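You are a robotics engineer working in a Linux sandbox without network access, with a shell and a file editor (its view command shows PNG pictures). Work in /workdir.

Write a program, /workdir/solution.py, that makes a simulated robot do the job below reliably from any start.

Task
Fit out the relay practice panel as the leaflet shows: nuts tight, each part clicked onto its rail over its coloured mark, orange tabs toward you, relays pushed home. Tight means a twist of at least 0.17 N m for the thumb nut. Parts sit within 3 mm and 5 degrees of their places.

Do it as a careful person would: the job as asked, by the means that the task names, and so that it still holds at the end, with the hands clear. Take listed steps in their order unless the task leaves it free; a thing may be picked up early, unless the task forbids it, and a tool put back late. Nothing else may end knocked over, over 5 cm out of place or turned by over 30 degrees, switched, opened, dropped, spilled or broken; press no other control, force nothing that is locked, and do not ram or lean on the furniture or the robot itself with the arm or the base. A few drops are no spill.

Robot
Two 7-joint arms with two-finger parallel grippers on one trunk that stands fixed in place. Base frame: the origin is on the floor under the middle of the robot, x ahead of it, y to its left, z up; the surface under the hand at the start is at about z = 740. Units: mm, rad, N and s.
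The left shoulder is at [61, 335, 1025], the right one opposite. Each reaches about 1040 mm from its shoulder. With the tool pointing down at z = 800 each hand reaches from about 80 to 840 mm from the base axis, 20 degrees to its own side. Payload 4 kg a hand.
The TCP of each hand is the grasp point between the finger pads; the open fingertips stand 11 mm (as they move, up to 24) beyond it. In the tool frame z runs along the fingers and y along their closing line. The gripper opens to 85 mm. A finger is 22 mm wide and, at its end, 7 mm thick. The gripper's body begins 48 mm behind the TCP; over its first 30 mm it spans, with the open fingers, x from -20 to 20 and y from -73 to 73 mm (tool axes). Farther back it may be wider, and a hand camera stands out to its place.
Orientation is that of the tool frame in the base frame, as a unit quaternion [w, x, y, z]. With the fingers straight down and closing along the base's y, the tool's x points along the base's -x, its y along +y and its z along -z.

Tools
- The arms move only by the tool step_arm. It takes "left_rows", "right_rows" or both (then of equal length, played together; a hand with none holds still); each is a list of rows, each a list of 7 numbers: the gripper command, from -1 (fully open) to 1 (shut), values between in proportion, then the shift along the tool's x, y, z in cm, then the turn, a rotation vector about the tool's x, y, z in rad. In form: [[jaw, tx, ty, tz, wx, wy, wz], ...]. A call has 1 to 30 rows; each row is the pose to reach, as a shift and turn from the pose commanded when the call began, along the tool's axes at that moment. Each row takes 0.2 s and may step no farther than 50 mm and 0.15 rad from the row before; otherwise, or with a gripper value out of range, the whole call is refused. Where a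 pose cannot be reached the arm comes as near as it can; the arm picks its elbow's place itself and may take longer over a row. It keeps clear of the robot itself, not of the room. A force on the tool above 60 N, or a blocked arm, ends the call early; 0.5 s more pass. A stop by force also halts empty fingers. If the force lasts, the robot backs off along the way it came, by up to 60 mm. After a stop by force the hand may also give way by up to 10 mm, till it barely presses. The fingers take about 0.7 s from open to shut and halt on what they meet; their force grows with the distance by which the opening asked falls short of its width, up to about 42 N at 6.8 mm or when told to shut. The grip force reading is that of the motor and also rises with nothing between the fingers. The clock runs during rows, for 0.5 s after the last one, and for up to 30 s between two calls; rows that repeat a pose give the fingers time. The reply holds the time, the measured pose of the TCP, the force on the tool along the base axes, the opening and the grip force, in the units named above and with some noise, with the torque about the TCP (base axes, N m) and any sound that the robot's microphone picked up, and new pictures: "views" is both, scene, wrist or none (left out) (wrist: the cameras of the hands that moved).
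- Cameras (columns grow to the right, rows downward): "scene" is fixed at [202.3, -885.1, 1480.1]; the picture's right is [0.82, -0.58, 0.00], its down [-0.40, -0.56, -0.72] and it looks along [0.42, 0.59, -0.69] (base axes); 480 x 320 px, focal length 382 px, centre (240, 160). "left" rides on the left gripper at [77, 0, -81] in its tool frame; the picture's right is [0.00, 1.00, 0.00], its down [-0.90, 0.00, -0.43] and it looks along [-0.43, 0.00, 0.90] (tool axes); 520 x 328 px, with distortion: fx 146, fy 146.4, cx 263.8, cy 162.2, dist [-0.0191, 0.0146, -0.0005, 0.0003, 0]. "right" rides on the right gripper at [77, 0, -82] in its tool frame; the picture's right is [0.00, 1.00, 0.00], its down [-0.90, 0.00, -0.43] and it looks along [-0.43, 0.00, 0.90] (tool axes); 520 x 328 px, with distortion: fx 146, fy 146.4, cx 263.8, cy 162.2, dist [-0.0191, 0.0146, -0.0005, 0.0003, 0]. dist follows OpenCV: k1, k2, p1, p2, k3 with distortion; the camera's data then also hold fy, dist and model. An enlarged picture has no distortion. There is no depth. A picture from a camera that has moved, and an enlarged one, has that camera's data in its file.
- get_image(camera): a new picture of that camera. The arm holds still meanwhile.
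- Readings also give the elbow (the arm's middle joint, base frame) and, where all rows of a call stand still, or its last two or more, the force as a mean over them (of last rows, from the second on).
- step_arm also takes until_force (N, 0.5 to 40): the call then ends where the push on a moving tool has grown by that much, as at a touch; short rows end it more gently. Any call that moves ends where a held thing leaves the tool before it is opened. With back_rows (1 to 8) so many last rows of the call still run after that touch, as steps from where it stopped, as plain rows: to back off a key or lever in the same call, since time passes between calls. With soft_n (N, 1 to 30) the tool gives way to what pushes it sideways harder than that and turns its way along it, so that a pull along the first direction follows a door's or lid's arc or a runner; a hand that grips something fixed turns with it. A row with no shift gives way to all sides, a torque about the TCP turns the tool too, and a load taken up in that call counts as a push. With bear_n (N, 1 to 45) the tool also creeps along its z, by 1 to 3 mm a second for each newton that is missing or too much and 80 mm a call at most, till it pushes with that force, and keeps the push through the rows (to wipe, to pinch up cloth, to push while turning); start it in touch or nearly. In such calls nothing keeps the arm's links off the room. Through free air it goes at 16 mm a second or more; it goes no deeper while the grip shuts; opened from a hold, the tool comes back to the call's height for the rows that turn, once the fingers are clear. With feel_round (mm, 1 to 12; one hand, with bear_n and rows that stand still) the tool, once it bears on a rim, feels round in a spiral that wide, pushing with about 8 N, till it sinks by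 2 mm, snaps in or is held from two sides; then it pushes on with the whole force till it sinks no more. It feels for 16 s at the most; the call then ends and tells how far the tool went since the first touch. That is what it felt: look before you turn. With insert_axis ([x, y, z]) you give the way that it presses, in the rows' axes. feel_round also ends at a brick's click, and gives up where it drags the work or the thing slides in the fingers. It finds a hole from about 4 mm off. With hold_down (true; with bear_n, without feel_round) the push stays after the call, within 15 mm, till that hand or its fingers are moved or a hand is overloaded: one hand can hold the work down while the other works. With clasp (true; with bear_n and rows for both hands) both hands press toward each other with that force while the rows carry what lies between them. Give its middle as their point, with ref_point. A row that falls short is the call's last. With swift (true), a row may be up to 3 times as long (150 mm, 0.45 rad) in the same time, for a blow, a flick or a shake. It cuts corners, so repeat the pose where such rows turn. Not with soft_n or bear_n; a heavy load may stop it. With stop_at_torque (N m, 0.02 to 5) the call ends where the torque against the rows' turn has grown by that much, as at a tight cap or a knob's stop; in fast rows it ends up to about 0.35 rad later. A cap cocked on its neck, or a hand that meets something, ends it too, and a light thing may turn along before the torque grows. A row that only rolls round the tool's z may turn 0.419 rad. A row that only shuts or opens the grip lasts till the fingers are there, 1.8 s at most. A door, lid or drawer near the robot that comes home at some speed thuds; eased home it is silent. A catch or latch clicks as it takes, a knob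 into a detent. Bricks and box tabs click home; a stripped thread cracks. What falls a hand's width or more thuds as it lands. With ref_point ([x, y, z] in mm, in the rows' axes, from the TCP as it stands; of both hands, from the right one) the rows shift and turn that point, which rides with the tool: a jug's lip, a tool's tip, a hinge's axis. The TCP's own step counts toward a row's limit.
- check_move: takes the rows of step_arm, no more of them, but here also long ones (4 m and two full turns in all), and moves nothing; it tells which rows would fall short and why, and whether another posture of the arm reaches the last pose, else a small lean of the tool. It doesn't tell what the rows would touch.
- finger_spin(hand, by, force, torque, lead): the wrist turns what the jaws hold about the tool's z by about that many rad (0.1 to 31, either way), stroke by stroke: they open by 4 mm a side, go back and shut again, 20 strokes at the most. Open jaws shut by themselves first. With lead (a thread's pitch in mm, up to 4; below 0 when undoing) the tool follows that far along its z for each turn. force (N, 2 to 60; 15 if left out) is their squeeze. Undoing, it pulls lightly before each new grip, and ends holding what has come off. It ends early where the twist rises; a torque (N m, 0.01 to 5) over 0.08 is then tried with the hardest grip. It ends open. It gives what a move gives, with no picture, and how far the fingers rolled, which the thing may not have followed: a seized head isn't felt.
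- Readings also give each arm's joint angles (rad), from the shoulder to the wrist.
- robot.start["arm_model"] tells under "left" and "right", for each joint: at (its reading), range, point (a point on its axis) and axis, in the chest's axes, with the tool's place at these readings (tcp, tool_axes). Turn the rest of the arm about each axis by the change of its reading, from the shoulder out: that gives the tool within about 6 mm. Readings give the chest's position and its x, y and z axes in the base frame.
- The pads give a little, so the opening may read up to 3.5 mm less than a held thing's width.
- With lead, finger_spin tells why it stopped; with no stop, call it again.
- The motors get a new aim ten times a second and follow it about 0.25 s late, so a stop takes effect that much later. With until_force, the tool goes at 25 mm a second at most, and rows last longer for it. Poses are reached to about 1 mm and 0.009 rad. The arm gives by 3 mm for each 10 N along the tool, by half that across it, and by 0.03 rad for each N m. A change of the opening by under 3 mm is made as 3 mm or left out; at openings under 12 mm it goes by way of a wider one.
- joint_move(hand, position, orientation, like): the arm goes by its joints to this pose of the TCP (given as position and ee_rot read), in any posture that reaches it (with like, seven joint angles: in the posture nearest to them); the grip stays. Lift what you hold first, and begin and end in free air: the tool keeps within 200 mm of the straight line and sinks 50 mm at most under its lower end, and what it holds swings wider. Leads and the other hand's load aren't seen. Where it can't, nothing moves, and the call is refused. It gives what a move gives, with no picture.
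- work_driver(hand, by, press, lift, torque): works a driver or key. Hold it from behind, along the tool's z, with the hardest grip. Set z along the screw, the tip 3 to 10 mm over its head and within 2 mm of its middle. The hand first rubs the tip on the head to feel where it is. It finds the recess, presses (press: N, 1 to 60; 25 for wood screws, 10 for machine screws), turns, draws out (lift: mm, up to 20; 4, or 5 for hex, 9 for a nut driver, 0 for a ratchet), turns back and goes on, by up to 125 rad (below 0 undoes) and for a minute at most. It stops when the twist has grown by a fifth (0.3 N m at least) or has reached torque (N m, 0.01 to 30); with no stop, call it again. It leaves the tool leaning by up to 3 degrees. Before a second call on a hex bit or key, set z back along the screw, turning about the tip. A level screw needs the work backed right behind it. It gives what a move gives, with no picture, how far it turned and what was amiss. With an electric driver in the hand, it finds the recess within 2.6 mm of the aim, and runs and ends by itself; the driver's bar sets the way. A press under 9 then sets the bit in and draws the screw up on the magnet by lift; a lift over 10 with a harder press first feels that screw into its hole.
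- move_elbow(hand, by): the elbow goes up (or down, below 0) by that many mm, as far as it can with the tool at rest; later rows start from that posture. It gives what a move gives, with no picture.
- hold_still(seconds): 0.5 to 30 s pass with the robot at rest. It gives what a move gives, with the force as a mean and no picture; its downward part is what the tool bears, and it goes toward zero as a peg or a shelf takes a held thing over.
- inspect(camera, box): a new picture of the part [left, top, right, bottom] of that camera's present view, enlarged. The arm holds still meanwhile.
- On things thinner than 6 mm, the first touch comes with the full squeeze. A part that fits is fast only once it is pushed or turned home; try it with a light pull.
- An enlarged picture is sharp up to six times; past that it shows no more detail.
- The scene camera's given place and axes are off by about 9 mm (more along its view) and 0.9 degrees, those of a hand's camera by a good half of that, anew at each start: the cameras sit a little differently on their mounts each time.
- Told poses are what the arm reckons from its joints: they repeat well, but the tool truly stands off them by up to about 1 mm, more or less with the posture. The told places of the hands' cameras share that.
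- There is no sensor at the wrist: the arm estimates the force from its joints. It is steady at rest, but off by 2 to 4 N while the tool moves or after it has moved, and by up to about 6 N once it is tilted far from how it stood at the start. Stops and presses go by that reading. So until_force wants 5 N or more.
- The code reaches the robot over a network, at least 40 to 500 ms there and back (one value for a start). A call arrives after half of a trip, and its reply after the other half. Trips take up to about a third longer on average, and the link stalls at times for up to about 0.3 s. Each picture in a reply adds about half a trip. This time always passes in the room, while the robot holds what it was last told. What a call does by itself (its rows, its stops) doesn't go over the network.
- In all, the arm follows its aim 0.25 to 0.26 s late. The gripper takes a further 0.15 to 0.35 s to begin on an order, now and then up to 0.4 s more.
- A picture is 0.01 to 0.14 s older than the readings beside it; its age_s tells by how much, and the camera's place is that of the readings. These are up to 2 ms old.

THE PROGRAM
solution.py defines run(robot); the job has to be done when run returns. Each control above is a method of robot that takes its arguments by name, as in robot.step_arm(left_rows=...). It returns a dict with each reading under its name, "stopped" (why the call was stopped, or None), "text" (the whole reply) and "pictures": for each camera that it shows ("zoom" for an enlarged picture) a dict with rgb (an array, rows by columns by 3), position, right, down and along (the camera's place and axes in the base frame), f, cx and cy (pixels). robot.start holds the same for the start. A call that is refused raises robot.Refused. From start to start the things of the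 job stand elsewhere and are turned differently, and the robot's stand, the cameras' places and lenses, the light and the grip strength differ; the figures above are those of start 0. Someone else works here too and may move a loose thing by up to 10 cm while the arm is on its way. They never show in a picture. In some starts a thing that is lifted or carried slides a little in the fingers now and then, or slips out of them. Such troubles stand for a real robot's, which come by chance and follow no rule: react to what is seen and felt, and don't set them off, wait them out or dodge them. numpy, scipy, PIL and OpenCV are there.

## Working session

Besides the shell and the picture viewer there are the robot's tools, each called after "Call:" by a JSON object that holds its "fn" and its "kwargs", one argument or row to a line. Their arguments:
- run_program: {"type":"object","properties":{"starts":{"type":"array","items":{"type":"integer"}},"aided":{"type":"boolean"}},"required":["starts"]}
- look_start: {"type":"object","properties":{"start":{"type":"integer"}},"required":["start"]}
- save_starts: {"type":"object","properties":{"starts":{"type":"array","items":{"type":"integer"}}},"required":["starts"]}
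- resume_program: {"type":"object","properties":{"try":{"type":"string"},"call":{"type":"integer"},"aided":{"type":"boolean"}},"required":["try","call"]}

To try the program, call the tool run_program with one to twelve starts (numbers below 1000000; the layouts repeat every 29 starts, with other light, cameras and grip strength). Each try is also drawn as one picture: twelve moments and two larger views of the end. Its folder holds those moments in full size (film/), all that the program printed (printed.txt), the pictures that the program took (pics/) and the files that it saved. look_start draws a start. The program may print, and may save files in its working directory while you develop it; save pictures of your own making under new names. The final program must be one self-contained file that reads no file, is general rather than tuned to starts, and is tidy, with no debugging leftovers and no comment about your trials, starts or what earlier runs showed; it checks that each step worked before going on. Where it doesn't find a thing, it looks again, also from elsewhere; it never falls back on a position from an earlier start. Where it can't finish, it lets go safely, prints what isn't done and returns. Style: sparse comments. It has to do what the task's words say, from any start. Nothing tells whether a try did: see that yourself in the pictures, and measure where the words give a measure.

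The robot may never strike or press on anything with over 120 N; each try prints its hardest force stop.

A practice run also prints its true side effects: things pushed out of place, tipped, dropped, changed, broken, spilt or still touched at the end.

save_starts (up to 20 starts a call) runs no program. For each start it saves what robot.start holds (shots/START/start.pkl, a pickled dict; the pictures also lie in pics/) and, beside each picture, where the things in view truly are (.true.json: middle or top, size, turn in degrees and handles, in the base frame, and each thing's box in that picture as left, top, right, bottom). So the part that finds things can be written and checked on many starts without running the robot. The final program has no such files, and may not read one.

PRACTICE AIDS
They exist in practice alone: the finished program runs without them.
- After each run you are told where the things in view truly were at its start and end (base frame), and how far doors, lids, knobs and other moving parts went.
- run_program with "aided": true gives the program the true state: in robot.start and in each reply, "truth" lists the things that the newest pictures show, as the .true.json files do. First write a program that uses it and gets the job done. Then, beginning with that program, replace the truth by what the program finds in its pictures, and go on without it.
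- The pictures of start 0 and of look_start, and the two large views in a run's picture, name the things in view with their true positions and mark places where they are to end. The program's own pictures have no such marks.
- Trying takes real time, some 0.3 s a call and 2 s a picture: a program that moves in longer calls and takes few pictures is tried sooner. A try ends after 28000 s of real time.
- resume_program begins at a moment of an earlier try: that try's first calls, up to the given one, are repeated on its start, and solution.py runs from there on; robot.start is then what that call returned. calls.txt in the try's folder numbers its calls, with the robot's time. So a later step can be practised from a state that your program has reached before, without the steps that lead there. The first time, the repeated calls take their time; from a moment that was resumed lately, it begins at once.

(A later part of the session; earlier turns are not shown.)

Call:
{"fn": "run_program", "kwargs": {
  "starts": [59,60,95,96,69,70,71,73,74,107]
}}

```text
start 59: the program ran to its end; ended at 2551 s after 1123 calls; force stops 0; side effects: none; picture: runs/031_start59/film.png
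truly, at the start (base frame, mm): perforated plate middle [574.0, -39.0, 760.0], turned -89.0 degrees; mounting rail middle [603.0, 152.0, 760.0], turned -7.0 degrees; mounting rail middle [611.0, 222.0, 760.0], turned -7.0 degrees; thumb nut middle [434.0, 205.0, 749.0], turned -16.0 degrees; thumb nut middle [404.0, 334.0, 749.0], turned 103.0 degrees; thumb nut middle [482.0, 299.0, 749.0], turned -114.0 degrees; thumb nut middle [578.0, 472.0, 749.0], turned 159.0 degrees; wide black relay base middle [665.0, -552.0, 754.0], turned 128.0 degrees; narrow black relay base middle [500.0, -241.0, 751.0], turned 42.0 degrees; grey relay base middle [848.0, -448.0, 754.0], turned -160.0 degrees; blue relay base middle [446.0, -544.0, 751.0], turned 4.0 degrees; circuit breaker middle [713.0, 323.0, 778.0], turned -67.0 degrees; earth bar middle [587.0, 333.0, 748.0], turned -151.0 degrees; grey terminal block middle [672.0, -218.0, 746.0], turned 61.0 degrees; blue terminal block middle [407.0, -108.0, 746.0], turned 15.0 degrees; red terminal block middle [492.0, -406.0, 746.0], turned -77.0 degrees
truly, at the end (base frame, mm): perforated plate middle [574.0, -39.0, 760.0], turned -90.0 degrees; mounting rail middle [622.0, -38.0, 767.0], turned 90.0 degrees; mounting rail middle [527.0, -39.0, 767.0], turned 90.0 degrees; thumb nut middle [621.0, -147.0, 773.0], turned 169.0 degrees; thumb nut middle [527.0, 69.0, 773.0], turned -26.0 degrees; thumb nut middle [527.0, -147.0, 773.0], turned -65.0 degrees; thumb nut middle [621.0, 69.0, 773.0], turned 169.0 degrees; wide black relay base middle [524.0, -60.0, 777.0], turned -90.0 degrees; narrow black relay base middle [524.0, 29.0, 777.0], turned -90.0 degrees; grey relay base middle [524.0, -107.0, 777.0], turned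 -90.0 degrees; blue relay base middle [524.0, -14.0, 777.0], turned -90.0 degrees; circuit breaker middle [621.0, 31.0, 801.0], turned -90.0 degrees; earth bar middle [621.0, -105.0, 782.0], turned 90.0 degrees; grey terminal block middle [621.0, -32.0, 786.0], turned -90.0 degrees; blue terminal block middle [621.0, -58.0, 786.0], turned 90.0 degrees; red terminal block middle [621.0, -19.0, 786.0], turned -90.0 degrees
The panel is fitted out.

start 60: the program ran to its end; ended at 3657 s after 1603 calls; force stops 0; side effects: none; picture: runs/031_start60/film.png
truly, at the start (base frame, mm): perforated plate middle [572.0, 91.0, 760.0], turned 83.0 degrees; mounting rail middle [525.0, 290.0, 760.0], turned 0.0 degrees; mounting rail middle [525.0, 360.0, 760.0], turned 0.0 degrees; thumb nut middle [406.0, 204.0, 749.0], turned -56.0 degrees; thumb nut middle [448.0, 590.0, 749.0], turned 161.0 degrees; thumb nut middle [502.0, 472.0, 749.0], turned -159.0 degrees; thumb nut middle [610.0, 489.0, 749.0], turned -69.0 degrees; wide black relay base middle [398.0, -367.0, 754.0], turned -97.0 degrees; narrow black relay base middle [400.0, 75.0, 751.0], turned -131.0 degrees; grey relay base middle [480.0, -252.0, 754.0], turned -2.0 degrees; blue relay base middle [427.0, -143.0, 751.0], turned -21.0 degrees; circuit breaker middle [672.0, 424.0, 778.0], turned -118.0 degrees; earth bar middle [419.0, 517.0, 748.0], turned -87.0 degrees; grey terminal block middle [625.0, -232.0, 746.0], turned -16.0 degrees; blue terminal block middle [703.0, -265.0, 746.0], turned -31.0 degrees; red terminal block middle [811.0, -172.0, 746.0], turned -169.0 degrees
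truly, at the end (base frame, mm): perforated plate middle [572.0, 90.0, 760.0], turned 82.0 degrees; mounting rail middle [619.0, 83.0, 767.0], turned -98.0 degrees; mounting rail middle [526.0, 97.0, 767.0], turned 82.0 degrees; thumb nut middle [540.0, 204.0, 773.0], turned -149.0 degrees; thumb nut middle [510.0, -10.0, 773.0], turned 36.0 degrees; thumb nut middle [603.0, -23.0, 773.0], turned -5.0 degrees; thumb nut middle [549.0, 6.0, 771.0], turned -130.0 degrees; wide black relay base middle [398.0, -367.0, 754.0], turned -97.0 degrees; narrow black relay base middle [400.0, 75.0, 751.0], turned -131.0 degrees; grey relay base middle [480.0, -252.0, 754.0], turned -2.0 degrees; blue relay base middle [427.0, -143.0, 751.0], turned -21.0 degrees; circuit breaker middle [672.0, 424.0, 778.0], turned -118.0 degrees; earth bar middle [419.0, 517.0, 748.0], turned -87.0 degrees; grey terminal block middle [625.0, -232.0, 746.0], turned -16.0 degrees; blue terminal block middle [703.0, -265.0, 746.0], turned -31.0 degrees; red terminal block middle [811.0, -172.0, 746.0], turned -169.0 degrees
Stopped: the left arm does not reach. Not done: fit the thumb nut; fit the circuit breaker; fit the earth bar; fit the red block; fit the grey block; fit the grey block; fit the blue block; fit the narrow black base; fit the blue base; fit the wide black base; fit the grey base; fit the clear relay; fit the clear relay; fit the amber relay; fit the timer; turn the orange tabs toward the robot

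start 95: the program ran to its end; ended at 2859 s after 1213 calls; force stops 0; side effects: none; picture: runs/031_start95/film.png
truly, at the start (base frame, mm): perforated plate middle [447.0, -76.0, 760.0], turned -178.0 degrees; mounting rail middle [471.0, 114.0, 760.0], turned 21.0 degrees; mounting rail middle [445.0, 179.0, 760.0], turned 21.0 degrees; thumb nut middle [420.0, 375.0, 749.0], turned 78.0 degrees; thumb nut middle [468.0, 372.0, 749.0], turned 171.0 degrees; thumb nut middle [294.0, 186.0, 749.0], turned 59.0 degrees; thumb nut middle [484.0, 438.0, 749.0], turned -97.0 degrees; wide black relay base middle [339.0, -506.0, 754.0], turned 86.0 degrees; narrow black relay base middle [593.0, -478.0, 751.0], turned -4.0 degrees; grey relay base middle [352.0, -237.0, 754.0], turned -116.0 degrees; blue relay base middle [415.0, -376.0, 751.0], turned 158.0 degrees; circuit breaker middle [449.0, 276.0, 778.0], turned -91.0 degrees; earth bar middle [671.0, 203.0, 748.0], turned 113.0 degrees; grey terminal block middle [625.0, -146.0, 746.0], turned 99.0 degrees; blue terminal block middle [331.0, -348.0, 746.0], turned -51.0 degrees; red terminal block middle [661.0, -539.0, 746.0], turned -176.0 degrees
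truly, at the end (base frame, mm): perforated plate middle [490.0, -74.0, 760.0], turned -93.0 degrees; mounting rail middle [443.0, -71.0, 767.0], turned 87.0 degrees; mounting rail middle [537.0, -76.0, 767.0], turned -93.0 degrees; thumb nut middle [449.0, 37.0, 773.0], turned -125.0 degrees; thumb nut middle [531.0, -184.0, 773.0], turned -106.0 degrees; thumb nut middle [437.0, -179.0, 773.0], turned -42.0 degrees; thumb nut middle [543.0, 31.0, 773.0], turned -28.0 degrees; wide black relay base middle [439.0, -92.0, 777.0], turned -93.0 degrees; narrow black relay base middle [444.0, -3.0, 777.0], turned -93.0 degrees; grey relay base middle [436.0, -139.0, 777.0], turned -94.0 degrees; blue relay base middle [442.0, -46.0, 777.0], turned -93.0 degrees; circuit breaker middle [541.0, -7.0, 801.0], turned -93.0 degrees; earth bar middle [533.0, -142.0, 782.0], turned -93.0 degrees; grey terminal block middle [537.0, -83.0, 786.0], turned -93.0 degrees; blue terminal block middle [536.0, -96.0, 786.0], turned -94.0 degrees; red terminal block middle [538.0, -57.0, 786.0], turned 86.0 degrees
The panel is fitted out.

start 96: the program ran to its end; ended at 2596 s after 1251 calls; force stops 0; side effects: none; picture: runs/031_start96/film.png
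truly, at the start (base frame, mm): perforated plate middle [430.0, 74.0, 760.0], turned -169.0 degrees; mounting rail middle [417.0, 250.0, 760.0], turned -2.0 degrees; mounting rail middle [420.0, 320.0, 760.0], turned -2.0 degrees; thumb nut middle [590.0, 530.0, 749.0], turned -153.0 degrees; thumb nut middle [361.0, 478.0, 749.0], turned -18.0 degrees; thumb nut middle [246.0, 137.0, 749.0], turned -119.0 degrees; thumb nut middle [398.0, 409.0, 749.0], turned -50.0 degrees; wide black relay base middle [312.0, -248.0, 754.0], turned 171.0 degrees; narrow black relay base middle [349.0, -130.0, 751.0], turned 65.0 degrees; grey relay base middle [425.0, -457.0, 754.0], turned -179.0 degrees; blue relay base middle [251.0, -253.0, 751.0], turned 14.0 degrees; circuit breaker middle [483.0, 391.0, 778.0], turned -95.0 degrees; earth bar middle [583.0, 260.0, 748.0], turned 172.0 degrees; grey terminal block middle [703.0, -314.0, 746.0], turned -128.0 degrees; blue terminal block middle [257.0, -137.0, 746.0], turned 65.0 degrees; red terminal block middle [590.0, -214.0, 746.0], turned -52.0 degrees
truly, at the end (base frame, mm): perforated plate middle [420.0, 69.0, 760.0], turned -92.0 degrees; mounting rail middle [467.0, 67.0, 767.0], turned -92.0 degrees; mounting rail middle [373.0, 71.0, 767.0], turned -92.0 degrees; thumb nut middle [471.0, 176.0, 773.0], turned 163.0 degrees; thumb nut middle [369.0, -37.0, 773.0], turned 75.0 degrees; thumb nut middle [463.0, -40.0, 773.0], turned -66.0 degrees; thumb nut middle [377.0, 179.0, 773.0], turned -47.0 degrees; wide black relay base middle [369.0, 50.0, 777.0], turned -92.0 degrees; narrow black relay base middle [372.0, 139.0, 777.0], turned -92.0 degrees; grey relay base middle [368.0, 3.0, 777.0], turned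 -92.0 degrees; blue relay base middle [371.0, 96.0, 777.0], turned -92.0 degrees; circuit breaker middle [469.0, 138.0, 801.0], turned -92.0 degrees; earth bar middle [465.0, 2.0, 782.0], turned -92.0 degrees; grey terminal block middle [467.0, 74.0, 786.0], turned 88.0 degrees; blue terminal block middle [466.0, 48.0, 786.0], turned 88.0 degrees; red terminal block middle [468.0, 87.0, 786.0], turned 88.0 degrees
The panel is fitted out.

start 69: the program ran to its end; ended at 2366 s after 1195 calls; force stops 0; side effects: none; picture: runs/031_start69/film.png
truly, at the start (base frame, mm): perforated plate middle [599.0, -8.0, 760.0], turned -10.0 degrees; mounting rail middle [562.0, 204.0, 760.0], turned 5.0 degrees; mounting rail middle [556.0, 274.0, 760.0], turned 5.0 degrees; thumb nut middle [566.0, 414.0, 749.0], turned -141.0 degrees; thumb nut middle [486.0, 510.0, 749.0], turned 103.0 degrees; thumb nut middle [403.0, 275.0, 749.0], turned 104.0 degrees; thumb nut middle [399.0, 123.0, 749.0], turned 111.0 degrees; wide black relay base middle [464.0, -382.0, 754.0], turned 30.0 degrees; narrow black relay base middle [404.0, -118.0, 751.0], turned 15.0 degrees; grey relay base middle [478.0, -486.0, 754.0], turned -154.0 degrees; blue relay base middle [396.0, -436.0, 751.0], turned -4.0 degrees; circuit breaker middle [708.0, 334.0, 778.0], turned -79.0 degrees; earth bar middle [483.0, 430.0, 748.0], turned -149.0 degrees; grey terminal block middle [680.0, -335.0, 746.0], turned -125.0 degrees; blue terminal block middle [681.0, -497.0, 746.0], turned -160.0 degrees; red terminal block middle [814.0, -242.0, 746.0], turned 1.0 degrees
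truly, at the end (base frame, mm): perforated plate middle [617.0, -13.0, 760.0], turned -88.0 degrees; mounting rail middle [571.0, -16.0, 767.0], turned -88.0 degrees; mounting rail middle [664.0, -12.0, 767.0], turned -88.0 degrees; thumb nut middle [566.0, 93.0, 773.0], turned 114.0 degrees; thumb nut middle [660.0, 97.0, 773.0], turned -71.0 degrees; thumb nut middle [575.0, -123.0, 773.0], turned 178.0 degrees; thumb nut middle [669.0, -119.0, 773.0], turned 56.0 degrees; wide black relay base middle [568.0, -36.0, 777.0], turned -88.0 degrees; narrow black relay base middle [565.0, 53.0, 777.0], turned -87.0 degrees; grey relay base middle [570.0, -83.0, 777.0], turned -88.0 degrees; blue relay base middle [566.0, 10.0, 777.0], turned -88.0 degrees; circuit breaker middle [661.0, 59.0, 801.0], turned -88.0 degrees; earth bar middle [667.0, -77.0, 782.0], turned 92.0 degrees; grey terminal block middle [665.0, -18.0, 786.0], turned 92.0 degrees; blue terminal block middle [665.0, -31.0, 786.0], turned -88.0 degrees; red terminal block middle [664.0, 8.0, 786.0], turned -88.0 degrees
The panel is fitted out.

start 70: the program ran to its end; ended at 2427 s after 1152 calls; force stops 0; side effects: none; picture: runs/031_start70/film.png
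truly, at the start (base frame, mm): perforated plate middle [485.0, 32.0, 760.0], turned -91.0 degrees; mounting rail middle [532.0, 253.0, 760.0], turned 10.0 degrees; mounting rail middle [520.0, 322.0, 760.0], turned 10.0 degrees; thumb nut middle [427.0, 491.0, 749.0], turned -150.0 degrees; thumb nut middle [388.0, 400.0, 749.0], turned 1.0 degrees; thumb nut middle [461.0, 443.0, 749.0], turned -161.0 degrees; thumb nut middle [358.0, 200.0, 749.0], turned 96.0 degrees; wide black relay base middle [388.0, -333.0, 754.0], turned 105.0 degrees; narrow black relay base middle [424.0, -165.0, 751.0], turned -179.0 degrees; grey relay base middle [592.0, -434.0, 754.0], turned 0.0 degrees; blue relay base middle [710.0, -167.0, 751.0], turned 59.0 degrees; circuit breaker middle [556.0, 431.0, 778.0], turned -64.0 degrees; earth bar middle [313.0, 436.0, 748.0], turned -38.0 degrees; grey terminal block middle [328.0, -175.0, 746.0], turned -23.0 degrees; blue terminal block middle [633.0, -36.0, 746.0], turned 12.0 degrees; red terminal block middle [479.0, -417.0, 746.0], turned 166.0 degrees
truly, at the end (base frame, mm): perforated plate middle [486.0, 33.0, 760.0], turned -92.0 degrees; mounting rail middle [533.0, 32.0, 767.0], turned 88.0 degrees; mounting rail middle [439.0, 34.0, 767.0], turned -92.0 degrees; thumb nut middle [537.0, 140.0, 773.0], turned 172.0 degrees; thumb nut middle [529.0, -76.0, 773.0], turned -42.0 degrees; thumb nut middle [443.0, 143.0, 773.0], turned 92.0 degrees; thumb nut middle [435.0, -73.0, 773.0], turned 135.0 degrees; wide black relay base middle [435.0, 14.0, 777.0], turned -92.0 degrees; narrow black relay base middle [438.0, 103.0, 777.0], turned -92.0 degrees; grey relay base middle [434.0, -33.0, 777.0], turned -92.0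 degrees; blue relay base middle [437.0, 60.0, 777.0], turned -92.0 degrees; circuit breaker middle [535.0, 102.0, 801.0], turned -92.0 degrees; earth bar middle [531.0, -34.0, 782.0], turned 88.0 degrees; grey terminal block middle [533.0, 25.0, 786.0], turned 88.0 degrees; blue terminal block middle [532.0, 12.0, 786.0], turned 88.0 degrees; red terminal block middle [534.0, 51.0, 786.0], turned 88.0 degrees
The panel is fitted out.

start 71: the program ran to its end; ended at 2927 s after 1205 calls; force stops 0; side effects: none; picture: runs/031_start71/film.png
truly, at the start (base frame, mm): perforated plate middle [606.0, 34.0, 760.0], turned 3.0 degrees; mounting rail middle [579.0, 245.0, 760.0], turned -3.0 degrees; mounting rail middle [583.0, 315.0, 760.0], turned -3.0 degrees; thumb nut middle [419.0, 331.0, 749.0], turned -6.0 degrees; thumb nut middle [432.0, 379.0, 749.0], turned -53.0 degrees; thumb nut middle [733.0, 215.0, 749.0], turned 177.0 degrees; thumb nut middle [441.0, 160.0, 749.0], turned -50.0 degrees; wide black relay base middle [503.0, -126.0, 754.0], turned 121.0 degrees; narrow black relay base middle [409.0, -88.0, 751.0], turned -32.0 degrees; grey relay base middle [429.0, -402.0, 754.0], turned 78.0 degrees; blue relay base middle [479.0, -210.0, 754.0], turned -88.0 degrees; circuit breaker middle [742.0, 391.0, 778.0], turned -122.0 degrees; earth bar middle [495.0, 451.0, 748.0], turned 119.0 degrees; grey terminal block middle [605.0, -431.0, 746.0], turned -17.0 degrees; blue terminal block middle [470.0, -277.0, 746.0], turned -176.0 degrees; red terminal block middle [842.0, -225.0, 746.0], turned -80.0 degrees
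truly, at the end (base frame, mm): perforated plate middle [574.0, 33.0, 760.0], turned -87.0 degrees; mounting rail middle [527.0, 30.0, 767.0], turned -87.0 degrees; mounting rail middle [621.0, 36.0, 767.0], turned 93.0 degrees; thumb nut middle [521.0, 138.0, 773.0], turned -39.0 degrees; thumb nut middle [615.0, 143.0, 773.0], turned -83.0 degrees; thumb nut middle [533.0, -78.0, 773.0], turned 8.0 degrees; thumb nut middle [627.0, -72.0, 773.0], turned 175.0 degrees; wide black relay base middle [525.0, 9.0, 777.0], turned -87.0 degrees; narrow black relay base middle [520.0, 98.0, 777.0], turned -87.0 degrees; grey relay base middle [528.0, -38.0, 777.0], turned -87.0 degrees; blue relay base middle [523.0, 55.0, 777.0], turned -87.0 degrees; circuit breaker middle [617.0, 105.0, 801.0], turned -87.0 degrees; earth bar middle [624.0, -30.0, 782.0], turned 93.0 degrees; grey terminal block middle [620.0, 42.0, 786.0], turned 93.0 degrees; blue terminal block middle [622.0, 16.0, 786.0], turned -87.0 degrees; red terminal block middle [620.0, 55.0, 786.0], turned 93.0 degrees
The panel is fitted out.

start 73: the program ran to its end; ended at 2453 s after 1226 calls; force stops 0; side effects: none; picture: runs/031_start73/film.png
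truly, at the start (base frame, mm): perforated plate middle [619.0, 74.0, 760.0], turned -178.0 degrees; mounting rail middle [592.0, 245.0, 760.0], turned 4.0 degrees; mounting rail middle [587.0, 315.0, 760.0], turned 4.0 degrees; thumb nut middle [648.0, 570.0, 749.0], turned -177.0 degrees; thumb nut middle [440.0, 210.0, 749.0], turned -63.0 degrees; thumb nut middle [443.0, 133.0, 749.0], turned 142.0 degrees; thumb nut middle [604.0, 399.0, 749.0], turned -23.0 degrees; wide black relay base middle [674.0, -274.0, 754.0], turned -89.0 degrees; narrow black relay base middle [480.0, -403.0, 751.0], turned -86.0 degrees; grey relay base middle [559.0, -451.0, 754.0], turned 7.0 degrees; blue relay base middle [445.0, -25.0, 751.0], turned 158.0 degrees; circuit breaker middle [529.0, 419.0, 778.0], turned -120.0 degrees; earth bar middle [412.0, 454.0, 748.0], turned -136.0 degrees; grey terminal block middle [717.0, -88.0, 746.0], turned 70.0 degrees; blue terminal block middle [507.0, -192.0, 746.0], turned 11.0 degrees; red terminal block middle [769.0, -218.0, 746.0], turned -106.0 degrees
truly, at the end (base frame, mm): perforated plate middle [604.0, 75.0, 760.0], turned -92.0 degrees; mounting rail middle [557.0, 78.0, 767.0], turned -93.0 degrees; mounting rail middle [650.0, 74.0, 767.0], turned -92.0 degrees; thumb nut middle [552.0, -31.0, 773.0], turned 180.0 degrees; thumb nut middle [561.0, 185.0, 773.0], turned 163.0 degrees; thumb nut middle [646.0, -34.0, 773.0], turned 168.0 degrees; thumb nut middle [655.0, 181.0, 773.0], turned -1.0 degrees; wide black relay base middle [553.0, 56.0, 777.0], turned -92.0 degrees; narrow black relay base middle [556.0, 145.0, 777.0], turned -92.0 degrees; grey relay base middle [551.0, 9.0, 777.0], turned -92.0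 degrees; blue relay base middle [555.0, 102.0, 777.0], turned -92.0 degrees; circuit breaker middle [653.0, 143.0, 801.0], turned -92.0 degrees; earth bar middle [648.0, 8.0, 782.0], turned 88.0 degrees; grey terminal block middle [651.0, 80.0, 786.0], turned 88.0 degrees; blue terminal block middle [650.0, 54.0, 786.0], turned 88.0 degrees; red terminal block middle [651.0, 93.0, 786.0], turned 88.0 degrees
The panel is fitted out.

start 74: the program ran to its end; ended at 2511 s after 1216 calls; force stops 0; side effects: none; picture: runs/031_start74/film.png
truly, at the start (base frame, mm): perforated plate middle [580.0, 51.0, 760.0], turned -99.0 degrees; mounting rail middle [575.0, 240.0, 760.0], turned 0.0 degrees; mounting rail middle [575.0, 310.0, 760.0], turned 0.0 degrees; thumb nut middle [676.0, 543.0, 749.0], turned 43.0 degrees; thumb nut middle [609.0, 391.0, 749.0], turned 90.0 degrees; thumb nut middle [727.0, 317.0, 749.0], turned 110.0 degrees; thumb nut middle [515.0, 389.0, 749.0], turned 24.0 degrees; wide black relay base middle [450.0, -324.0, 754.0], turned 121.0 degrees; narrow black relay base middle [737.0, -276.0, 751.0], turned 121.0 degrees; grey relay base middle [539.0, -451.0, 754.0], turned -156.0 degrees; blue relay base middle [404.0, -58.0, 751.0], turned 43.0 degrees; circuit breaker middle [727.0, 388.0, 778.0], turned -109.0 degrees; earth bar middle [412.0, 187.0, 748.0], turned -93.0 degrees; grey terminal block middle [671.0, -451.0, 746.0], turned -175.0 degrees; blue terminal block middle [668.0, -364.0, 746.0], turned 35.0 degrees; red terminal block middle [466.0, -193.0, 746.0], turned -20.0 degrees
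truly, at the end (base frame, mm): perforated plate middle [573.0, 54.0, 760.0], turned -93.0 degrees; mounting rail middle [620.0, 51.0, 767.0], turned 87.0 degrees; mounting rail middle [526.0, 56.0, 767.0], turned 87.0 degrees; thumb nut middle [625.0, 159.0, 773.0], turned -154.0 degrees; thumb nut middle [531.0, 164.0, 773.0], turned 161.0 degrees; thumb nut middle [614.0, -56.0, 773.0], turned 88.0 degrees; thumb nut middle [521.0, -52.0, 773.0], turned -141.0 degrees; wide black relay base middle [522.0, 35.0, 777.0], turned -93.0 degrees; narrow black relay base middle [526.0, 124.0, 777.0], turned -93.0 degrees; grey relay base middle [520.0, -12.0, 777.0], turned -93.0 degrees; blue relay base middle [524.0, 81.0, 777.0], turned -92.0 degrees; circuit breaker middle [623.0, 121.0, 801.0], turned -93.0 degrees; earth bar middle [617.0, -14.0, 782.0], turned -93.0 degrees; grey terminal block middle [620.0, 58.0, 786.0], turned 87.0 degrees; blue terminal block middle [619.0, 32.0, 786.0], turned 87.0 degrees; red terminal block middle [621.0, 71.0, 786.0], turned 87.0 degrees
The panel is fitted out.

start 107: the program ran to its end; ended at 2722 s after 1268 calls; force stops 0; side effects: none; picture: runs/031_start107/film.png
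truly, at the start (base frame, mm): perforated plate middle [669.0, -40.0, 760.0], turned 89.0 degrees; mounting rail middle [623.0, 143.0, 760.0], turned -3.0 degrees; mounting rail middle [627.0, 213.0, 760.0], turned -3.0 degrees; thumb nut middle [502.0, 376.0, 749.0], turned 22.0 degrees; thumb nut middle [818.0, 307.0, 749.0], turned 42.0 degrees; thumb nut middle [678.0, 408.0, 749.0], turned 96.0 degrees; thumb nut middle [477.0, 279.0, 749.0], turned 83.0 degrees; wide black relay base middle [660.0, -571.0, 754.0], turned -123.0 degrees; narrow black relay base middle [495.0, 1.0, 751.0], turned -144.0 degrees; grey relay base middle [508.0, -309.0, 754.0], turned 78.0 degrees; blue relay base middle [769.0, -550.0, 751.0], turned -17.0 degrees; circuit breaker middle [717.0, 300.0, 778.0], turned -115.0 degrees; earth bar middle [582.0, 321.0, 748.0], turned 161.0 degrees; grey terminal block middle [500.0, -415.0, 746.0], turned -166.0 degrees; blue terminal block middle [738.0, -303.0, 746.0], turned -173.0 degrees; red terminal block middle [821.0, -400.0, 746.0], turned 133.0 degrees
truly, at the end (base frame, mm): perforated plate middle [654.0, -48.0, 760.0], turned -93.0 degrees; mounting rail middle [607.0, -45.0, 767.0], turned -93.0 degrees; mounting rail middle [702.0, -51.0, 767.0], turned -93.0 degrees; thumb nut middle [613.0, 62.0, 773.0], turned -130.0 degrees; thumb nut middle [602.0, -153.0, 773.0], turned -62.0 degrees; thumb nut middle [706.0, 58.0, 773.0], turned -88.0 degrees; thumb nut middle [696.0, -158.0, 773.0], turned -158.0 degrees; wide black relay base middle [603.0, -66.0, 777.0], turned -93.0 degrees; narrow black relay base middle [608.0, 23.0, 777.0], turned -93.0 degrees; grey relay base middle [601.0, -113.0, 777.0],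 turned -93.0 degrees; blue relay base middle [606.0, -20.0, 777.0], turned -93.0 degrees; circuit breaker middle [705.0, 20.0, 801.0], turned -93.0 degrees; earth bar middle [698.0, -116.0, 782.0], turned 87.0 degrees; grey terminal block middle [702.0, -44.0, 786.0], turned 87.0 degrees; blue terminal block middle [700.0, -70.0, 786.0], turned -93.0 degrees; red terminal block middle [702.0, -31.0, 786.0], turned 87.0 degrees
The panel is fitted out.
```

```bash
cd /workdir; for d in runs/031_start*; do echo $d $(grep hold_still $d/calls.txt | cut -d' ' -f1 | awk '$1>80' | tr '\n' ' ') spins $(grep -c finger_spin $d/calls.txt); done; grep -n "does not reach" solution.py; grep finger_spin runs/031_start60/calls.txt | tr '\n' ';'; cat src/f_bench.py
```

```text
runs/031_start107 358 359 1098 1099 spins 16
runs/031_start59 spins 16
runs/031_start60 293 294 317 318 355 356 378 379 420 421 446 447 589 590 710 711 790 791 879 880 1246 1247 1272 1273 1302 1303 1328 1329 1358 1359 1384 1385 1406 1407 1431 1432 1456 1457 1481 1482 1507 1508 1529 1530 1547 1548 1549 1550 1551 1552 1553 1554 1555 1556 1557 1558 1559 1560 1561 1562 1563 1564 1565 1566 1567 1568 1569 1570 1571 1572 1573 1574 1575 1576 1577 1578 1579 1580 1581 1582 1583 1584 1585 1586 1587 1588 1589 1590 1591 1592 1593 1594 1595 1596 1597 1598 1599 1600 1601 1602 spins 12
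runs/031_start69 367 368 370 371 372 373 374 375 376 377 378 379 380 381 spins 16
runs/031_start70 704 705 spins 17
runs/031_start71 612 613 818 819 spins 16
runs/031_start73 230 231 752 753 1027 1028 1147 1148 spins 16
runs/031_start74 347 348 580 581 842 843 spins 17
runs/031_start95 220 221 571 572 574 575 636 637 752 753 767 768 spins 17
runs/031_start96 283 284 950 951 1108 1109 spins 20
1367:            raise Trouble(f"the {arm.name} arm does not reach")
246 442.0 s finger_spin;255 523.6 s finger_spin;264 572.1 s finger_spin;273 593.3 s finger_spin;549 1180.0 s finger_spin;558 1261.0 s finger_spin;567 1310.6 s finger_spin;576 1332.4 s finger_spin;1196 2543.0 s finger_spin;1206 2628.4 s finger_spin;1215 2663.6 s finger_spin;1224 2685.2 s finger_spin;

# ---------------------------------------------------------------- the bench: looking and getting about

DETOURS = [(-back, 0, rise) for rise, back in ((0, 0), (40, 0), (40, 50), (90, 0), (70, 110), (160, 40), (120, 190))]


class Bench:
    """The arms, and what is known of the table."""

    def __init__(self, robot):
        self.arms = [Arm(robot, "left"), Arm(robot, "right")]
        self.plate = self.top = None
        self.plate_lost = False
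        self.sweep_lines = itertools.cycle((560, 490, 620))
        self.fixtures, self.loose = [], []
        self.fitted = []  # poses in the plate's frame
        self.records = {}

    def other(self, arm):
        return self.arms[arm is self.arms[0]]

    def panel(self, without=None):
        if self.plate is None:
            return []
        bodies = [(PLATE, np.eye(4))] + [(STUD, shift(*stud)) for stud in STUDS]
        bodies += [thing.body for thing in self.fitted if thing is not without]
        return [(shape, self.plate @ frame) for shape, frame in bodies]

    def obstacles(self, without=None):
        return self.fixtures + self.panel(without) + [thing.body for thing in self.loose if thing is not without]

    def missing(self):
        known = self.loose + self.fitted + [arm.load for arm in self.arms if arm.load]
        return collections.Counter(step.kind for step in STEPS) - collections.Counter(thing.kind for thing in known)

    def inward(self, place):
        """The level shift that takes a place well away from the table's edges."""
        cells = MAP[::5, ::5][self.top[::5, ::5]]
        return np.clip(place[..., :2], cells.min(0) + 140, cells.max(0) - 140) - place[..., :2]

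    def travel(self, arm, target, alone=True):
        """Brings a hand to a pose through free air, a load over the table if it can. alone: the other arm makes way."""
        def brink(tools):
            return abs(self.inward(np.array(tools)[:, :3, 3])).max()

        other = self.other(arm)
        if alone:
            self.park(other)
        joints = arm.chain.solve(target)
        if joints is None:
            raise Trouble(f"the {arm.name} arm does not reach")
        obstacles = self.obstacles() + other.bodies(other.tool)
        needed = min(20, *(room(arm.bodies(end), obstacles) for end in (arm.aim, target))) - 3
        closest = min(340, *(arm.chain.stretch(end) for end in (arm.aim, target))) - 20
        for wary, detour, curve in itertools.product([True] * bool(arm.load) + [False], DETOURS, (0, 0.5, 1)):
            rows = arm.route(target, joints, curve, detour)
            if wary and brink(rows) > brink([arm.aim, target]) + 25:
                continue
            halfway = [pose((a + b)[:3, 3] / 2, b[:3, :3]) for a, b in zip([arm.aim] + rows, rows)]
            if min(map(arm.chain.stretch, rows)) > closest and all(
                    room(bodies, obstacles) >= needed and lowest(bodies) > TABLE + 10
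                    for bodies in map(arm.bodies, rows + halfway)):
                return arm.move(rows + [target])
        raise Trouble(f"no free way for the {arm.name} arm")

    def park(self, arm):
        if apart(arm.aim, arm.home)[0] > 10:
            self.travel(arm, arm.home, alone=False)
        if abs(arm.joints - arm.chain.solve(arm.home)).max() > 0.35 and not arm.load:
            with contextlib.suppress(Trouble):
                arm.swing(arm.home)

    def is_free(self, arm, tool):
        return arm.reaches(tool) and room(arm.bodies(tool), self.obstacles()) > 20

    def free_arms(self, place):
        """The empty hands, the one on the side of a place first."""
        return sorted((arm for arm in self.arms if not arm.load), key=lambda arm: -arm.side * place[1])

    def look_from_two_sides(self, place, radius, distance=240):
        for arm, yaw in itertools.product(self.free_arms(place), (0.5, 1.3, -0.3, 2.1, 2.9)):
            tools = [arm.eased(arm.viewpoint(place, distance, yaw) @ shift(y=y), place) for y in (-75, 75)]
            if all(self.is_free(arm, tool) for tool in tools):
                views = []
                for tool in sorted(tools, key=lambda tool: apart(arm.aim, tool)[0]):
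                    self.travel(arm, tool)
                    views.append(arm.look(place, radius))
                return views
        return []

    def sweep(self):
        """Pictures of the whole table, for each arm; from another line each time."""
        views, x = {}, next(self.sweep_lines)
        for arm in self.arms:
            views[arm] = []
            for y in arm.side * np.array([590, 440, 290, 150, 40]):
                self.travel(arm, arm.viewpoint((x, y, TABLE), 400, PI / 2, 0.15))
                views[arm] += [arm.look((ahead, y, TABLE), 120) for ahead in (390, 610, 850)]
            arm.wood = wood_tint(views[arm][1:9:3])
            for view in views[arm]:
                view.wood = arm.wood
        return views

    def calibrate(self, arm):
        """Finds how a hand's camera truly sits, from views of the plate's perforation."""
        sightings = []
        for yaw, lean in ((0.2, 0), (0.2, 0.5), (1.3, -0.45), (2.3, 0), (3.4, 0), (1.8, 0.4), (-0.4, 0.2), (0.8, 0)):
            tool = arm.viewpoint(self.plate[:3, 3], 250, yaw, lean)
            if self.is_free(arm, tool):
                self.travel(arm, tool)
                arm.rest()
                view = arm.look(self.plate[:3, 3], 105)
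                if (seen := sight_plate(view, self.plate)) is not None:
                    sightings.append((view.camera, seen))
            for some in itertools.combinations(sightings, 5):
                error, plate, misfit = solve_mount(some)
                if misfit < 1.2:
                    arm.mount_error, self.plate = arm.mount_error @ error, plate
                    return error
        raise Trouble(f"the {arm.name} camera could not be calibrated")

    def survey(self):
        for arm in sorted(self.arms, key=lambda arm: -arm.side * arm.tool[1, 3]):
            self.park(arm)
        by_arm = self.sweep()
        views = sum(by_arm.values(), [])
        self.plate, score = search_plate(PLATE, self.arms[1].look((560, 0, TABLE), 260), [(560, 0)], 260)
        if score < 0.3:
            raise Trouble("the plate was not found")
        self.find_table(views)
        for arm in self.arms[::-1]:
            error = self.calibrate(arm)
            for view in by_arm[arm]:
                view.camera = view.camera @ error
        self.find_table(views)
        bars = find_bars([(CHANNEL_KIND, TABLE), (KINDS["rail"], TABLE + REST_TOP)], 3, self.unexplained(views), views)
        self.fixtures += [bar.body for bar in bars if bar.kind is CHANNEL_KIND]
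        self.loose = [bar for bar in bars if bar.kind is not CHANNEL_KIND]
        if len(bars) != 3 or len(self.loose) != 2:
            raise Trouble("the rails were not found")
        middle = (self.loose[0].middle + self.loose[1].middle) / 2
        self.fixtures.append((RAIL_REST, shift(*middle[:2], TABLE) @ turn(z=heading(self.loose[0].frame))))
        self.take_stock(views)
        return self.record(*self.fixtures[1])

    def find_table(self, views):
        clutter = clutter_map(views)
        self.top = table_top(clutter)
        leaflet = find_leaflet((clutter > 0.7) & (depth_in(self.top) > 3) & ~footprint(self.panel(), 15))
        self.fixtures, self.loose = [(LEAFLET, fit(LEAFLET, leaflet, views[2::3], reach=8)[0])], []

    def unexplained(self, views, share=0.7):
        known = self.obstacles()
        clutter = clutter_map(views, known)
        shown = (depth_in(self.top) > 3) & ~np.isnan(clutter) & ~footprint(known, 6)
        return ndimage.binary_fill_holes((clutter > share) & shown) & shown

    def take_stock(self, views, share=0.7):
        """Strikes off what the pictures no longer show, and looks closely at whatever is new in them."""
        self.loose = [thing for thing in self.loose if not is_gone(thing, views)]
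        rail = KINDS["rail"]
        if self.missing()[rail]:
            levels = [(rail, TABLE), (rail, TABLE + REST_TOP)]
            self.loose += find_bars(levels, self.missing()[rail], self.unexplained(views, share), views)
        mask = self.unexplained(views, share)
        small = [kind for kind in KINDS.values() if kind is not rail]
        for _ in range(40):
            patch = next_patch(mask)
            if not patch or not self.missing() and all(thing.likeness > 0.3 for thing in self.loose):
                break
            place = patch[1][:3, 3]
            close = self.look_from_two_sides(place, 62)
            thing = close and identify(kinds_by_colour(small, patch, close), place, close, radius=32)
            if close and len(self.missing()) < 3 and not (thing and thing.likeness > 0.42):
                thing = likeliest([thing, *(find_tumbled(kind, place + 8 * Z, close, self.obstacles())
                                            for kind in self.missing() if kind is not rail)])
            mask &= ~footprint([patch, thing.body] if thing else [patch], 9)
            if thing:
                self.enter(thing)
                if thing.middle[2] > TABLE + 20:
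                    mask &= self.unexplained(views, share)

    def enter(self, thing):
        """Adds a thing to the stock. If that makes one too many of its kind, the least likely is something else."""
        if not self.missing()[thing.kind]:
            self.loose.append(thing)
            thing = min((t for t in self.loose if t.kind is thing.kind), key=lambda t: t.likeness)
            self.loose.remove(thing)
            thing = identify([kind for kind in self.missing() if kind.shape is not RAIL], thing.middle, thing.views)
        if thing:
            self.loose.append(thing)

    def record(self, shape, frame):
        """Keeps a picture of a thing from above, against which whatever falls on it later will stand out."""
        options = [(arm, arm.viewpoint(frame[:3, 3], 300, yaw)) for arm in self.arms for yaw in (0, 0.8, 1.6, 2.4)]
        for arm, tool in sorted(options, key=lambda option: np.dot(apart(option[0].tool, option[1]), (1, 50))):
            if self.is_free(arm, tool):
                self.travel(arm, tool)
                self.records[shape] = arm, arm.look(frame[:3, 3], 165).carried(inv(frame))
                return True
        return False

    def rummage(self, shape, frame):
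        """Looks for what is missing on a thing that was recorded."""
        if shape not in self.records or not self.missing():
            return
        arm, before = self.records[shape]
        before = before.carried(frame)
        self.travel(arm, before.tool)
        now = arm.look(frame[:3, 3], 165)
        for patch in changed_patches(before, now, shape, frame)[:3]:
            for kind in self.missing():
                views = self.look_from_two_sides(now.ground(patch.mean(0), frame[2, 3] + 25), kind.shape.radius + 35)
                place = locate_patch(patch, now, views) - 7 * Z
                if views and (thing := find_tumbled(kind, place, views + [now], self.obstacles(), patch)):
                    self.loose.append(thing)

    def search(self, place):
        """Looks for what is missing: round a place first, then on the plate and the channel, then all over."""
        self.take_stock(self.look_from_two_sides(np.r_[place[:2], TABLE], 190, 340))
        self.rummage(PLATE, self.plate)
        self.rummage(*self.fixtures[1])
        if self.missing():
            views = sum(self.sweep().values(), [])
            self.take_stock(views)
            self.take_stock(views, 0.3)

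    def find_plate(self, arm):
        """Updates the loose plate's pose from where the hand is; tells whether it has kept its place."""
        between = (self.plate[:3, 3] + np.r_[arm.tool[:2, 3], self.plate[2, 3]]) / 2
        plate = track_plate(assembly(*self.fitted), arm.look(between, 100, arm.bodies(arm.tool)[3:]), self.plate)
        if plate is None:
            self.plate_lost = True
            raise Trouble("the plate is not where it was")
        self.plate, before = plate, self.plate
        return apart(before, plate)[0] < 5

    def search_plate(self):
        views = self.look_from_two_sides(self.plate[:3, 3], 190, 340)
        if views:
            shape, places = assembly(*self.fitted), self.plate[:3, 3] + spots((-75, 0, 75), (-75, 0, 75), [0])
            plate, score = best_of([fit(shape, self.plate, views), search_plate(shape, views[1], places, 45)])
            if score > 0.3:
                self.plate, self.plate_lost = plate, False
                return
        raise Trouble("the plate was not found")
```

```bash
cd /workdir && cat src/g_plan.py
```

```text
# ---------------------------------------------------------------- planning

Hold = collections.namedtuple("Hold", "cost arm grip frame room")  # frame: the pose of the part
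HAND_OVER, SET_ASIDE = 3.0, 12.0  # costs, on the scale of the grips' costs
BACK_OFF = shift(z=-60)
HANDLES = [shift(x, y, STRIP) @ grip.tool for x in (0, -106, 106) for y in (RAIL_Y, -RAIL_Y)
           for grip in KINDS["rail"].grips if grip.cost == 0 and grip.tool[2, 2] < 0]


def cheapest(holds):
    return min(filter(None, holds), key=lambda hold: hold.cost, default=None)


@functools.lru_cache(None)
def go_together(a, b):
    """Whether two hands can have these grips on one part at once."""
    if a.tool[:3, 2] @ b.tool[:3, 2] > 0.1:
        return False
    return all(room(hand(a.width + open_a, a.tool @ shift(z=-back_a)),
                    hand(b.width + open_b, b.tool @ shift(z=-back_b))) > 2
               for open_a, back_a, open_b, back_b in ((0, 0, 0, 0), (12, 0, 14, 0), (12, 15, 0, 0), (0, 0, 14, 15)))


class Planner(Bench):
    """Chooses hands, grips and ways."""

    def __init__(self, robot):
        super().__init__(robot)
        self.setbacks = collections.Counter()

    def hold(self, arm, grip, frame, obstacles, tilt=0.85):
        """A hold on a part at a pose, if the hand gets there and has room to open."""
        tool = frame @ grip.tool
        if -tool[2, 2] < np.cos(tilt) or lowest(hand(grip.width, tool)) < TABLE + 1:
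            return None
        if not arm.chain.spans(shift(z=55) @ tool) or not arm.reaches(tool):
            return None
        free = room(hand(grip.width + 9, tool) + hand(grip.width, tool)[:1], obstacles)
        free = min(free, room(hand(grip.width + 20, shift(z=40) @ tool), self.fixtures[:1]))
        stretch = arm.chain.stretch(tool)
        cost = grip.cost + self.setbacks[arm, grip] + 0.4 * max(0, 6 - free) + 0.02 * max(0, stretch - 670)
        return Hold(cost, arm, grip, frame, free) if free > 0.7 else None

    def free_spots(self, near, radius, without=None, count=5):
        """Places on the table, well within reach, with room around them."""
        free = np.minimum(depth_in(~footprint(self.obstacles(without))), depth_in(self.top) - 45)
        merit = np.minimum(free, radius + 35) - 0.08 * np.linalg.norm(MAP - near[:2], axis=2)
        merit -= 0.3 * abs(self.inward(MAP)).max(2)
        merit[(free < radius) | (abs(MAP - (500, 0)) > (190, 450)).any(2)] = -np.inf
        spots = []
        while len(spots) < count and merit.max() > -np.inf:
            spots.append(MAP[np.unravel_index(merit.argmax(), merit.shape)])
            merit[np.linalg.norm(MAP - spots[-1], axis=2) < 70] = -np.inf
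        return spots

    def meeting(self, giver, given, taken, shape, spots):
        """A pose of a part in the air at which one hand can give it to the other."""
        taker = self.other(giver)
        across = unit(given.tool[:3, 2] - taken.tool[:3, 2]) * taker.side
        lined_up = pose(axes=Rotation.align_vectors([Y], [across])[0].as_matrix()) @ pose(-shape.middle)
        turns = [turn(z=yaw) @ turn(y=roll) @ lined_up for yaw in (0, -0.5, 0.5) for roll in np.arange(16) * PI / 8]

        def ease(frame):
            a, b = (frame @ given.tool)[:3], (frame @ taken.tool)[:3]
            return (a + b)[:, 2] @ (0.3, 0, -1) + abs(a - b)[1, 2] + 0.2 * (a + b)[2, 0]

        turns, obstacles = sorted(turns, key=ease)[:-9:-1], self.obstacles(giver.load)
        for spot, turned in itertools.product(spots, turns):
            for height in (115, 190):
                frame = shift(*spot, TABLE + height) @ turned
                bodies = hand(given.width + 12, frame @ given.tool) + hand(taken.width + 14, frame @ taken.tool)
                if lowest(bodies) < TABLE + 30 or room(bodies + [(shape, frame)], obstacles) < 25:
                    continue
                if all(arm.reaches(frame @ grip.tool @ back) for back in (BACK_OFF, np.eye(4))
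                       for arm, grip in ((taker, taken), (giver, given))):
                    return frame
                break
        return None

    def ways(self, step, near):
        """Gives a function that tells the next hold, with the whole cost, from a grip on a part to its seat."""
        obstacles = self.obstacles()
        spots = self.free_spots(np.array([480, 0.5 * near[1]]), 15, count=3) + [(470, 0)]

        @functools.lru_cache(None)
        def way_on(arm, grip, hand_overs=2):
            if not hand_overs:
                return cheapest(self.hold(arm, grip, self.plate @ step.seat @ twin, obstacles, 0.56)
                                for twin in step.kind.twins)
            best = way_on(arm, grip, hand_overs - 1)
            limit = best.cost if best else SET_ASIDE
            if limit < hand_overs * HAND_OVER + 0.5:
                return best
            grips = [g for g in step.kind.grips if hand_overs == 1 or g.cost < 1.5 and go_together(grip, g)]
            onward = [(hold.cost + HAND_OVER + self.setbacks[self.other(arm), taken], taken) for taken in grips
                      if (hold := way_on(self.other(arm), taken, hand_overs - 1))]
            for cost, taken in sorted(onward, key=lambda item: item[0] + 0.1 * item[1].cost):
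                if cost < limit and go_together(grip, taken):
                    frame = self.meeting(arm, grip, taken, step.kind.shape, spots)
                    if frame is not None:
                        return Hold(cost, self.other(arm), taken, frame, 0)
            return best

        return way_on

    def picks(self, thing):
        """The holds on a part where it lies. As a last resort the fingers come askew and turn it as they shut."""
        obstacles = self.obstacles(thing)
        for grips, twists in ((thing.kind.grips, [0]), (nips(thing.shape), [0]), (nips(thing.shape), [-0.35, 0.35])):
            frames = [pose(thing.middle) @ turn(z=twist) @ pose(-thing.middle) @ thing.frame for twist in twists]
            holds = [self.hold(*choice, obstacles) for choice in itertools.product(self.arms, grips, frames)]
            if any(holds):
                return sorted(filter(None, holds), key=lambda hold: hold.cost)
        return []

    def best_pick(self, thing, way_on):
        holds = self.picks(thing)[:16]
        best = holds[0]._replace(cost=holds[0].cost + SET_ASIDE) if holds else None
        for hand_overs, hold in itertools.product(range(3), holds):
            if hold.cost + hand_overs * HAND_OVER < best.cost and (onward := way_on(hold.arm, hold.grip, hand_overs)):
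                best = cheapest([best, hold._replace(cost=hold.cost + onward.cost)])
        return best

    def lay_down(self, arm, way_on):
        """Where to put down what a hand holds, if possible so that it can go on from there."""
        kind, obstacles, best = arm.load.kind, self.obstacles(), None
        rests = [rest @ twin for rest in kind.rests + kind.tumbles for twin in HALF_TURN]
        rests = [(rest, TABLE + max(0, 2 + lowest([(kind.shape, rest)]) - lowest(hand(arm.gap, rest @ arm.grip.tool))))
                 for rest in rests if (rest @ arm.grip.tool)[2, 2] < -0.6]
        for spot in self.free_spots(np.array([460, 0.4 * arm.tool[1, 3]]), min(kind.shape.radius, 30) + 8, count=14):
            frames = [frame for rest, level in rests for frame in all_headings(kind.shape, rest, spot, level, 8)
                      if clearance(kind.shape, frame, obstacles) > 8]
            hold = cheapest(self.hold(arm, arm.grip, frame, obstacles, 0.95) for frame in frames)
            if hold:
                again = way_on and self.best_pick(Thing(kind, hold.frame), way_on)
                best = cheapest([best, hold._replace(cost=again.cost if again else SET_ASIDE)])
                if best.cost < SET_ASIDE or not way_on:
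                    break
        return best

    def slide_path(self, end_cost):
        """Poses through which the plate can slide, round what is in the way, to where end_cost is least."""
        def grid(half):
            return 4.0 * np.dstack(np.mgrid[-half:half + 1, -half:half + 1])

        def overlaps(mask, margin):
            local = sample(mask.astype(np.float32), (grid(85) + self.plate[:2, 3] - MAP_CORNER)[..., ::-1] / CELL)
            shapes = ((abs(grid(44) @ rotation(a * Z)[:2, :2]) < (125 + margin, 100 + margin)).all(2) for a in angles)
            return np.array([cv2.filter2D(local, -1, np.float32(s))[45:-45, 45:-45] for s in shapes]).round(2)

        angles = wrap(np.arange(72) * PI / 36)
        places = grid(40) + self.plate[:2, 3]
        blocked = footprint(self.fixtures + [thing.body for thing in self.loose])
        blocked |= (depth_in(~self.top) > 45) | (MAP[..., 0] < 195)
        toll = 1 + 0.2 * overlaps(blocked, 10) + 4 * overlaps(blocked, 3) + 0.004 * overlaps(~self.top, 0)
        ahead = np.float32([end_cost(places, a) for a in angles]) + overlaps(~self.top, 5) + 3 * toll
        for _ in range(160):
            beside = ndimage.minimum_filter(ahead, footprint=ndimage.generate_binary_structure(3, 1), mode="nearest")
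            beside[[0, -1]] = np.minimum(beside[[0, -1]], ahead[[-1, 0]])
            ahead = np.minimum(ahead, beside + toll)
        cells = [np.array([round(heading(self.plate) * 36 / PI), 40, 40])]
        while True:
            near = np.clip(cells[-1] + np.int_([0 * X, X, -X, Y, -Y, Z, -Z]), (-999, 0, 0), (999, 80, 80))
            best = ahead[near[:, 0] % 72, near[:, 1], near[:, 2]].argmin()
            if best == 0:
                break
            cells.append(near[best])
        cells = np.array([(heading(self.plate) * 36 / PI, 40, 40)] * 2 + cells[1:] + cells[-1:] * 2)
        return [shift(*self.plate[:2, 3] + 4 * (xy - 40), self.plate[2, 3]) @ turn(z=k * PI / 36)
                for k, xy in ((row[0], row[1:]) for row in ndimage.uniform_filter1d(cells, 3, axis=0))]

    def stroke(self, path):
        """The hand, and the grip on a rail, that take the plate farthest along a path."""
        options = []
        obstacles = self.fixtures + [thing.body for thing in self.loose]
        on_plate = [body for body in self.panel() if body[0] is not RAIL]
        for arm, handle in itertools.product(self.arms, HANDLES):
            joints = arm.chain.solve(self.plate @ handle)
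            if joints is None or room(hand(46, self.plate @ handle), on_plate) < 1.5:
                continue
            tools = []
            for frame in path:
                last, joints = joints, arm.chain.solve(frame @ handle)
                if joints is None or abs(joints - last)[6] > 1 or room(hand(46, frame @ handle), obstacles) < 5:
                    break
                tools.append(frame @ handle)
            options.append((len(tools) - abs(handle[0, 3]) / 200, arm, handle, tools))
        if not any(option[3] for option in options):
            raise Trouble("no hand can take hold of the plate")
        return max(options, key=lambda option: option[0])[1:]
```

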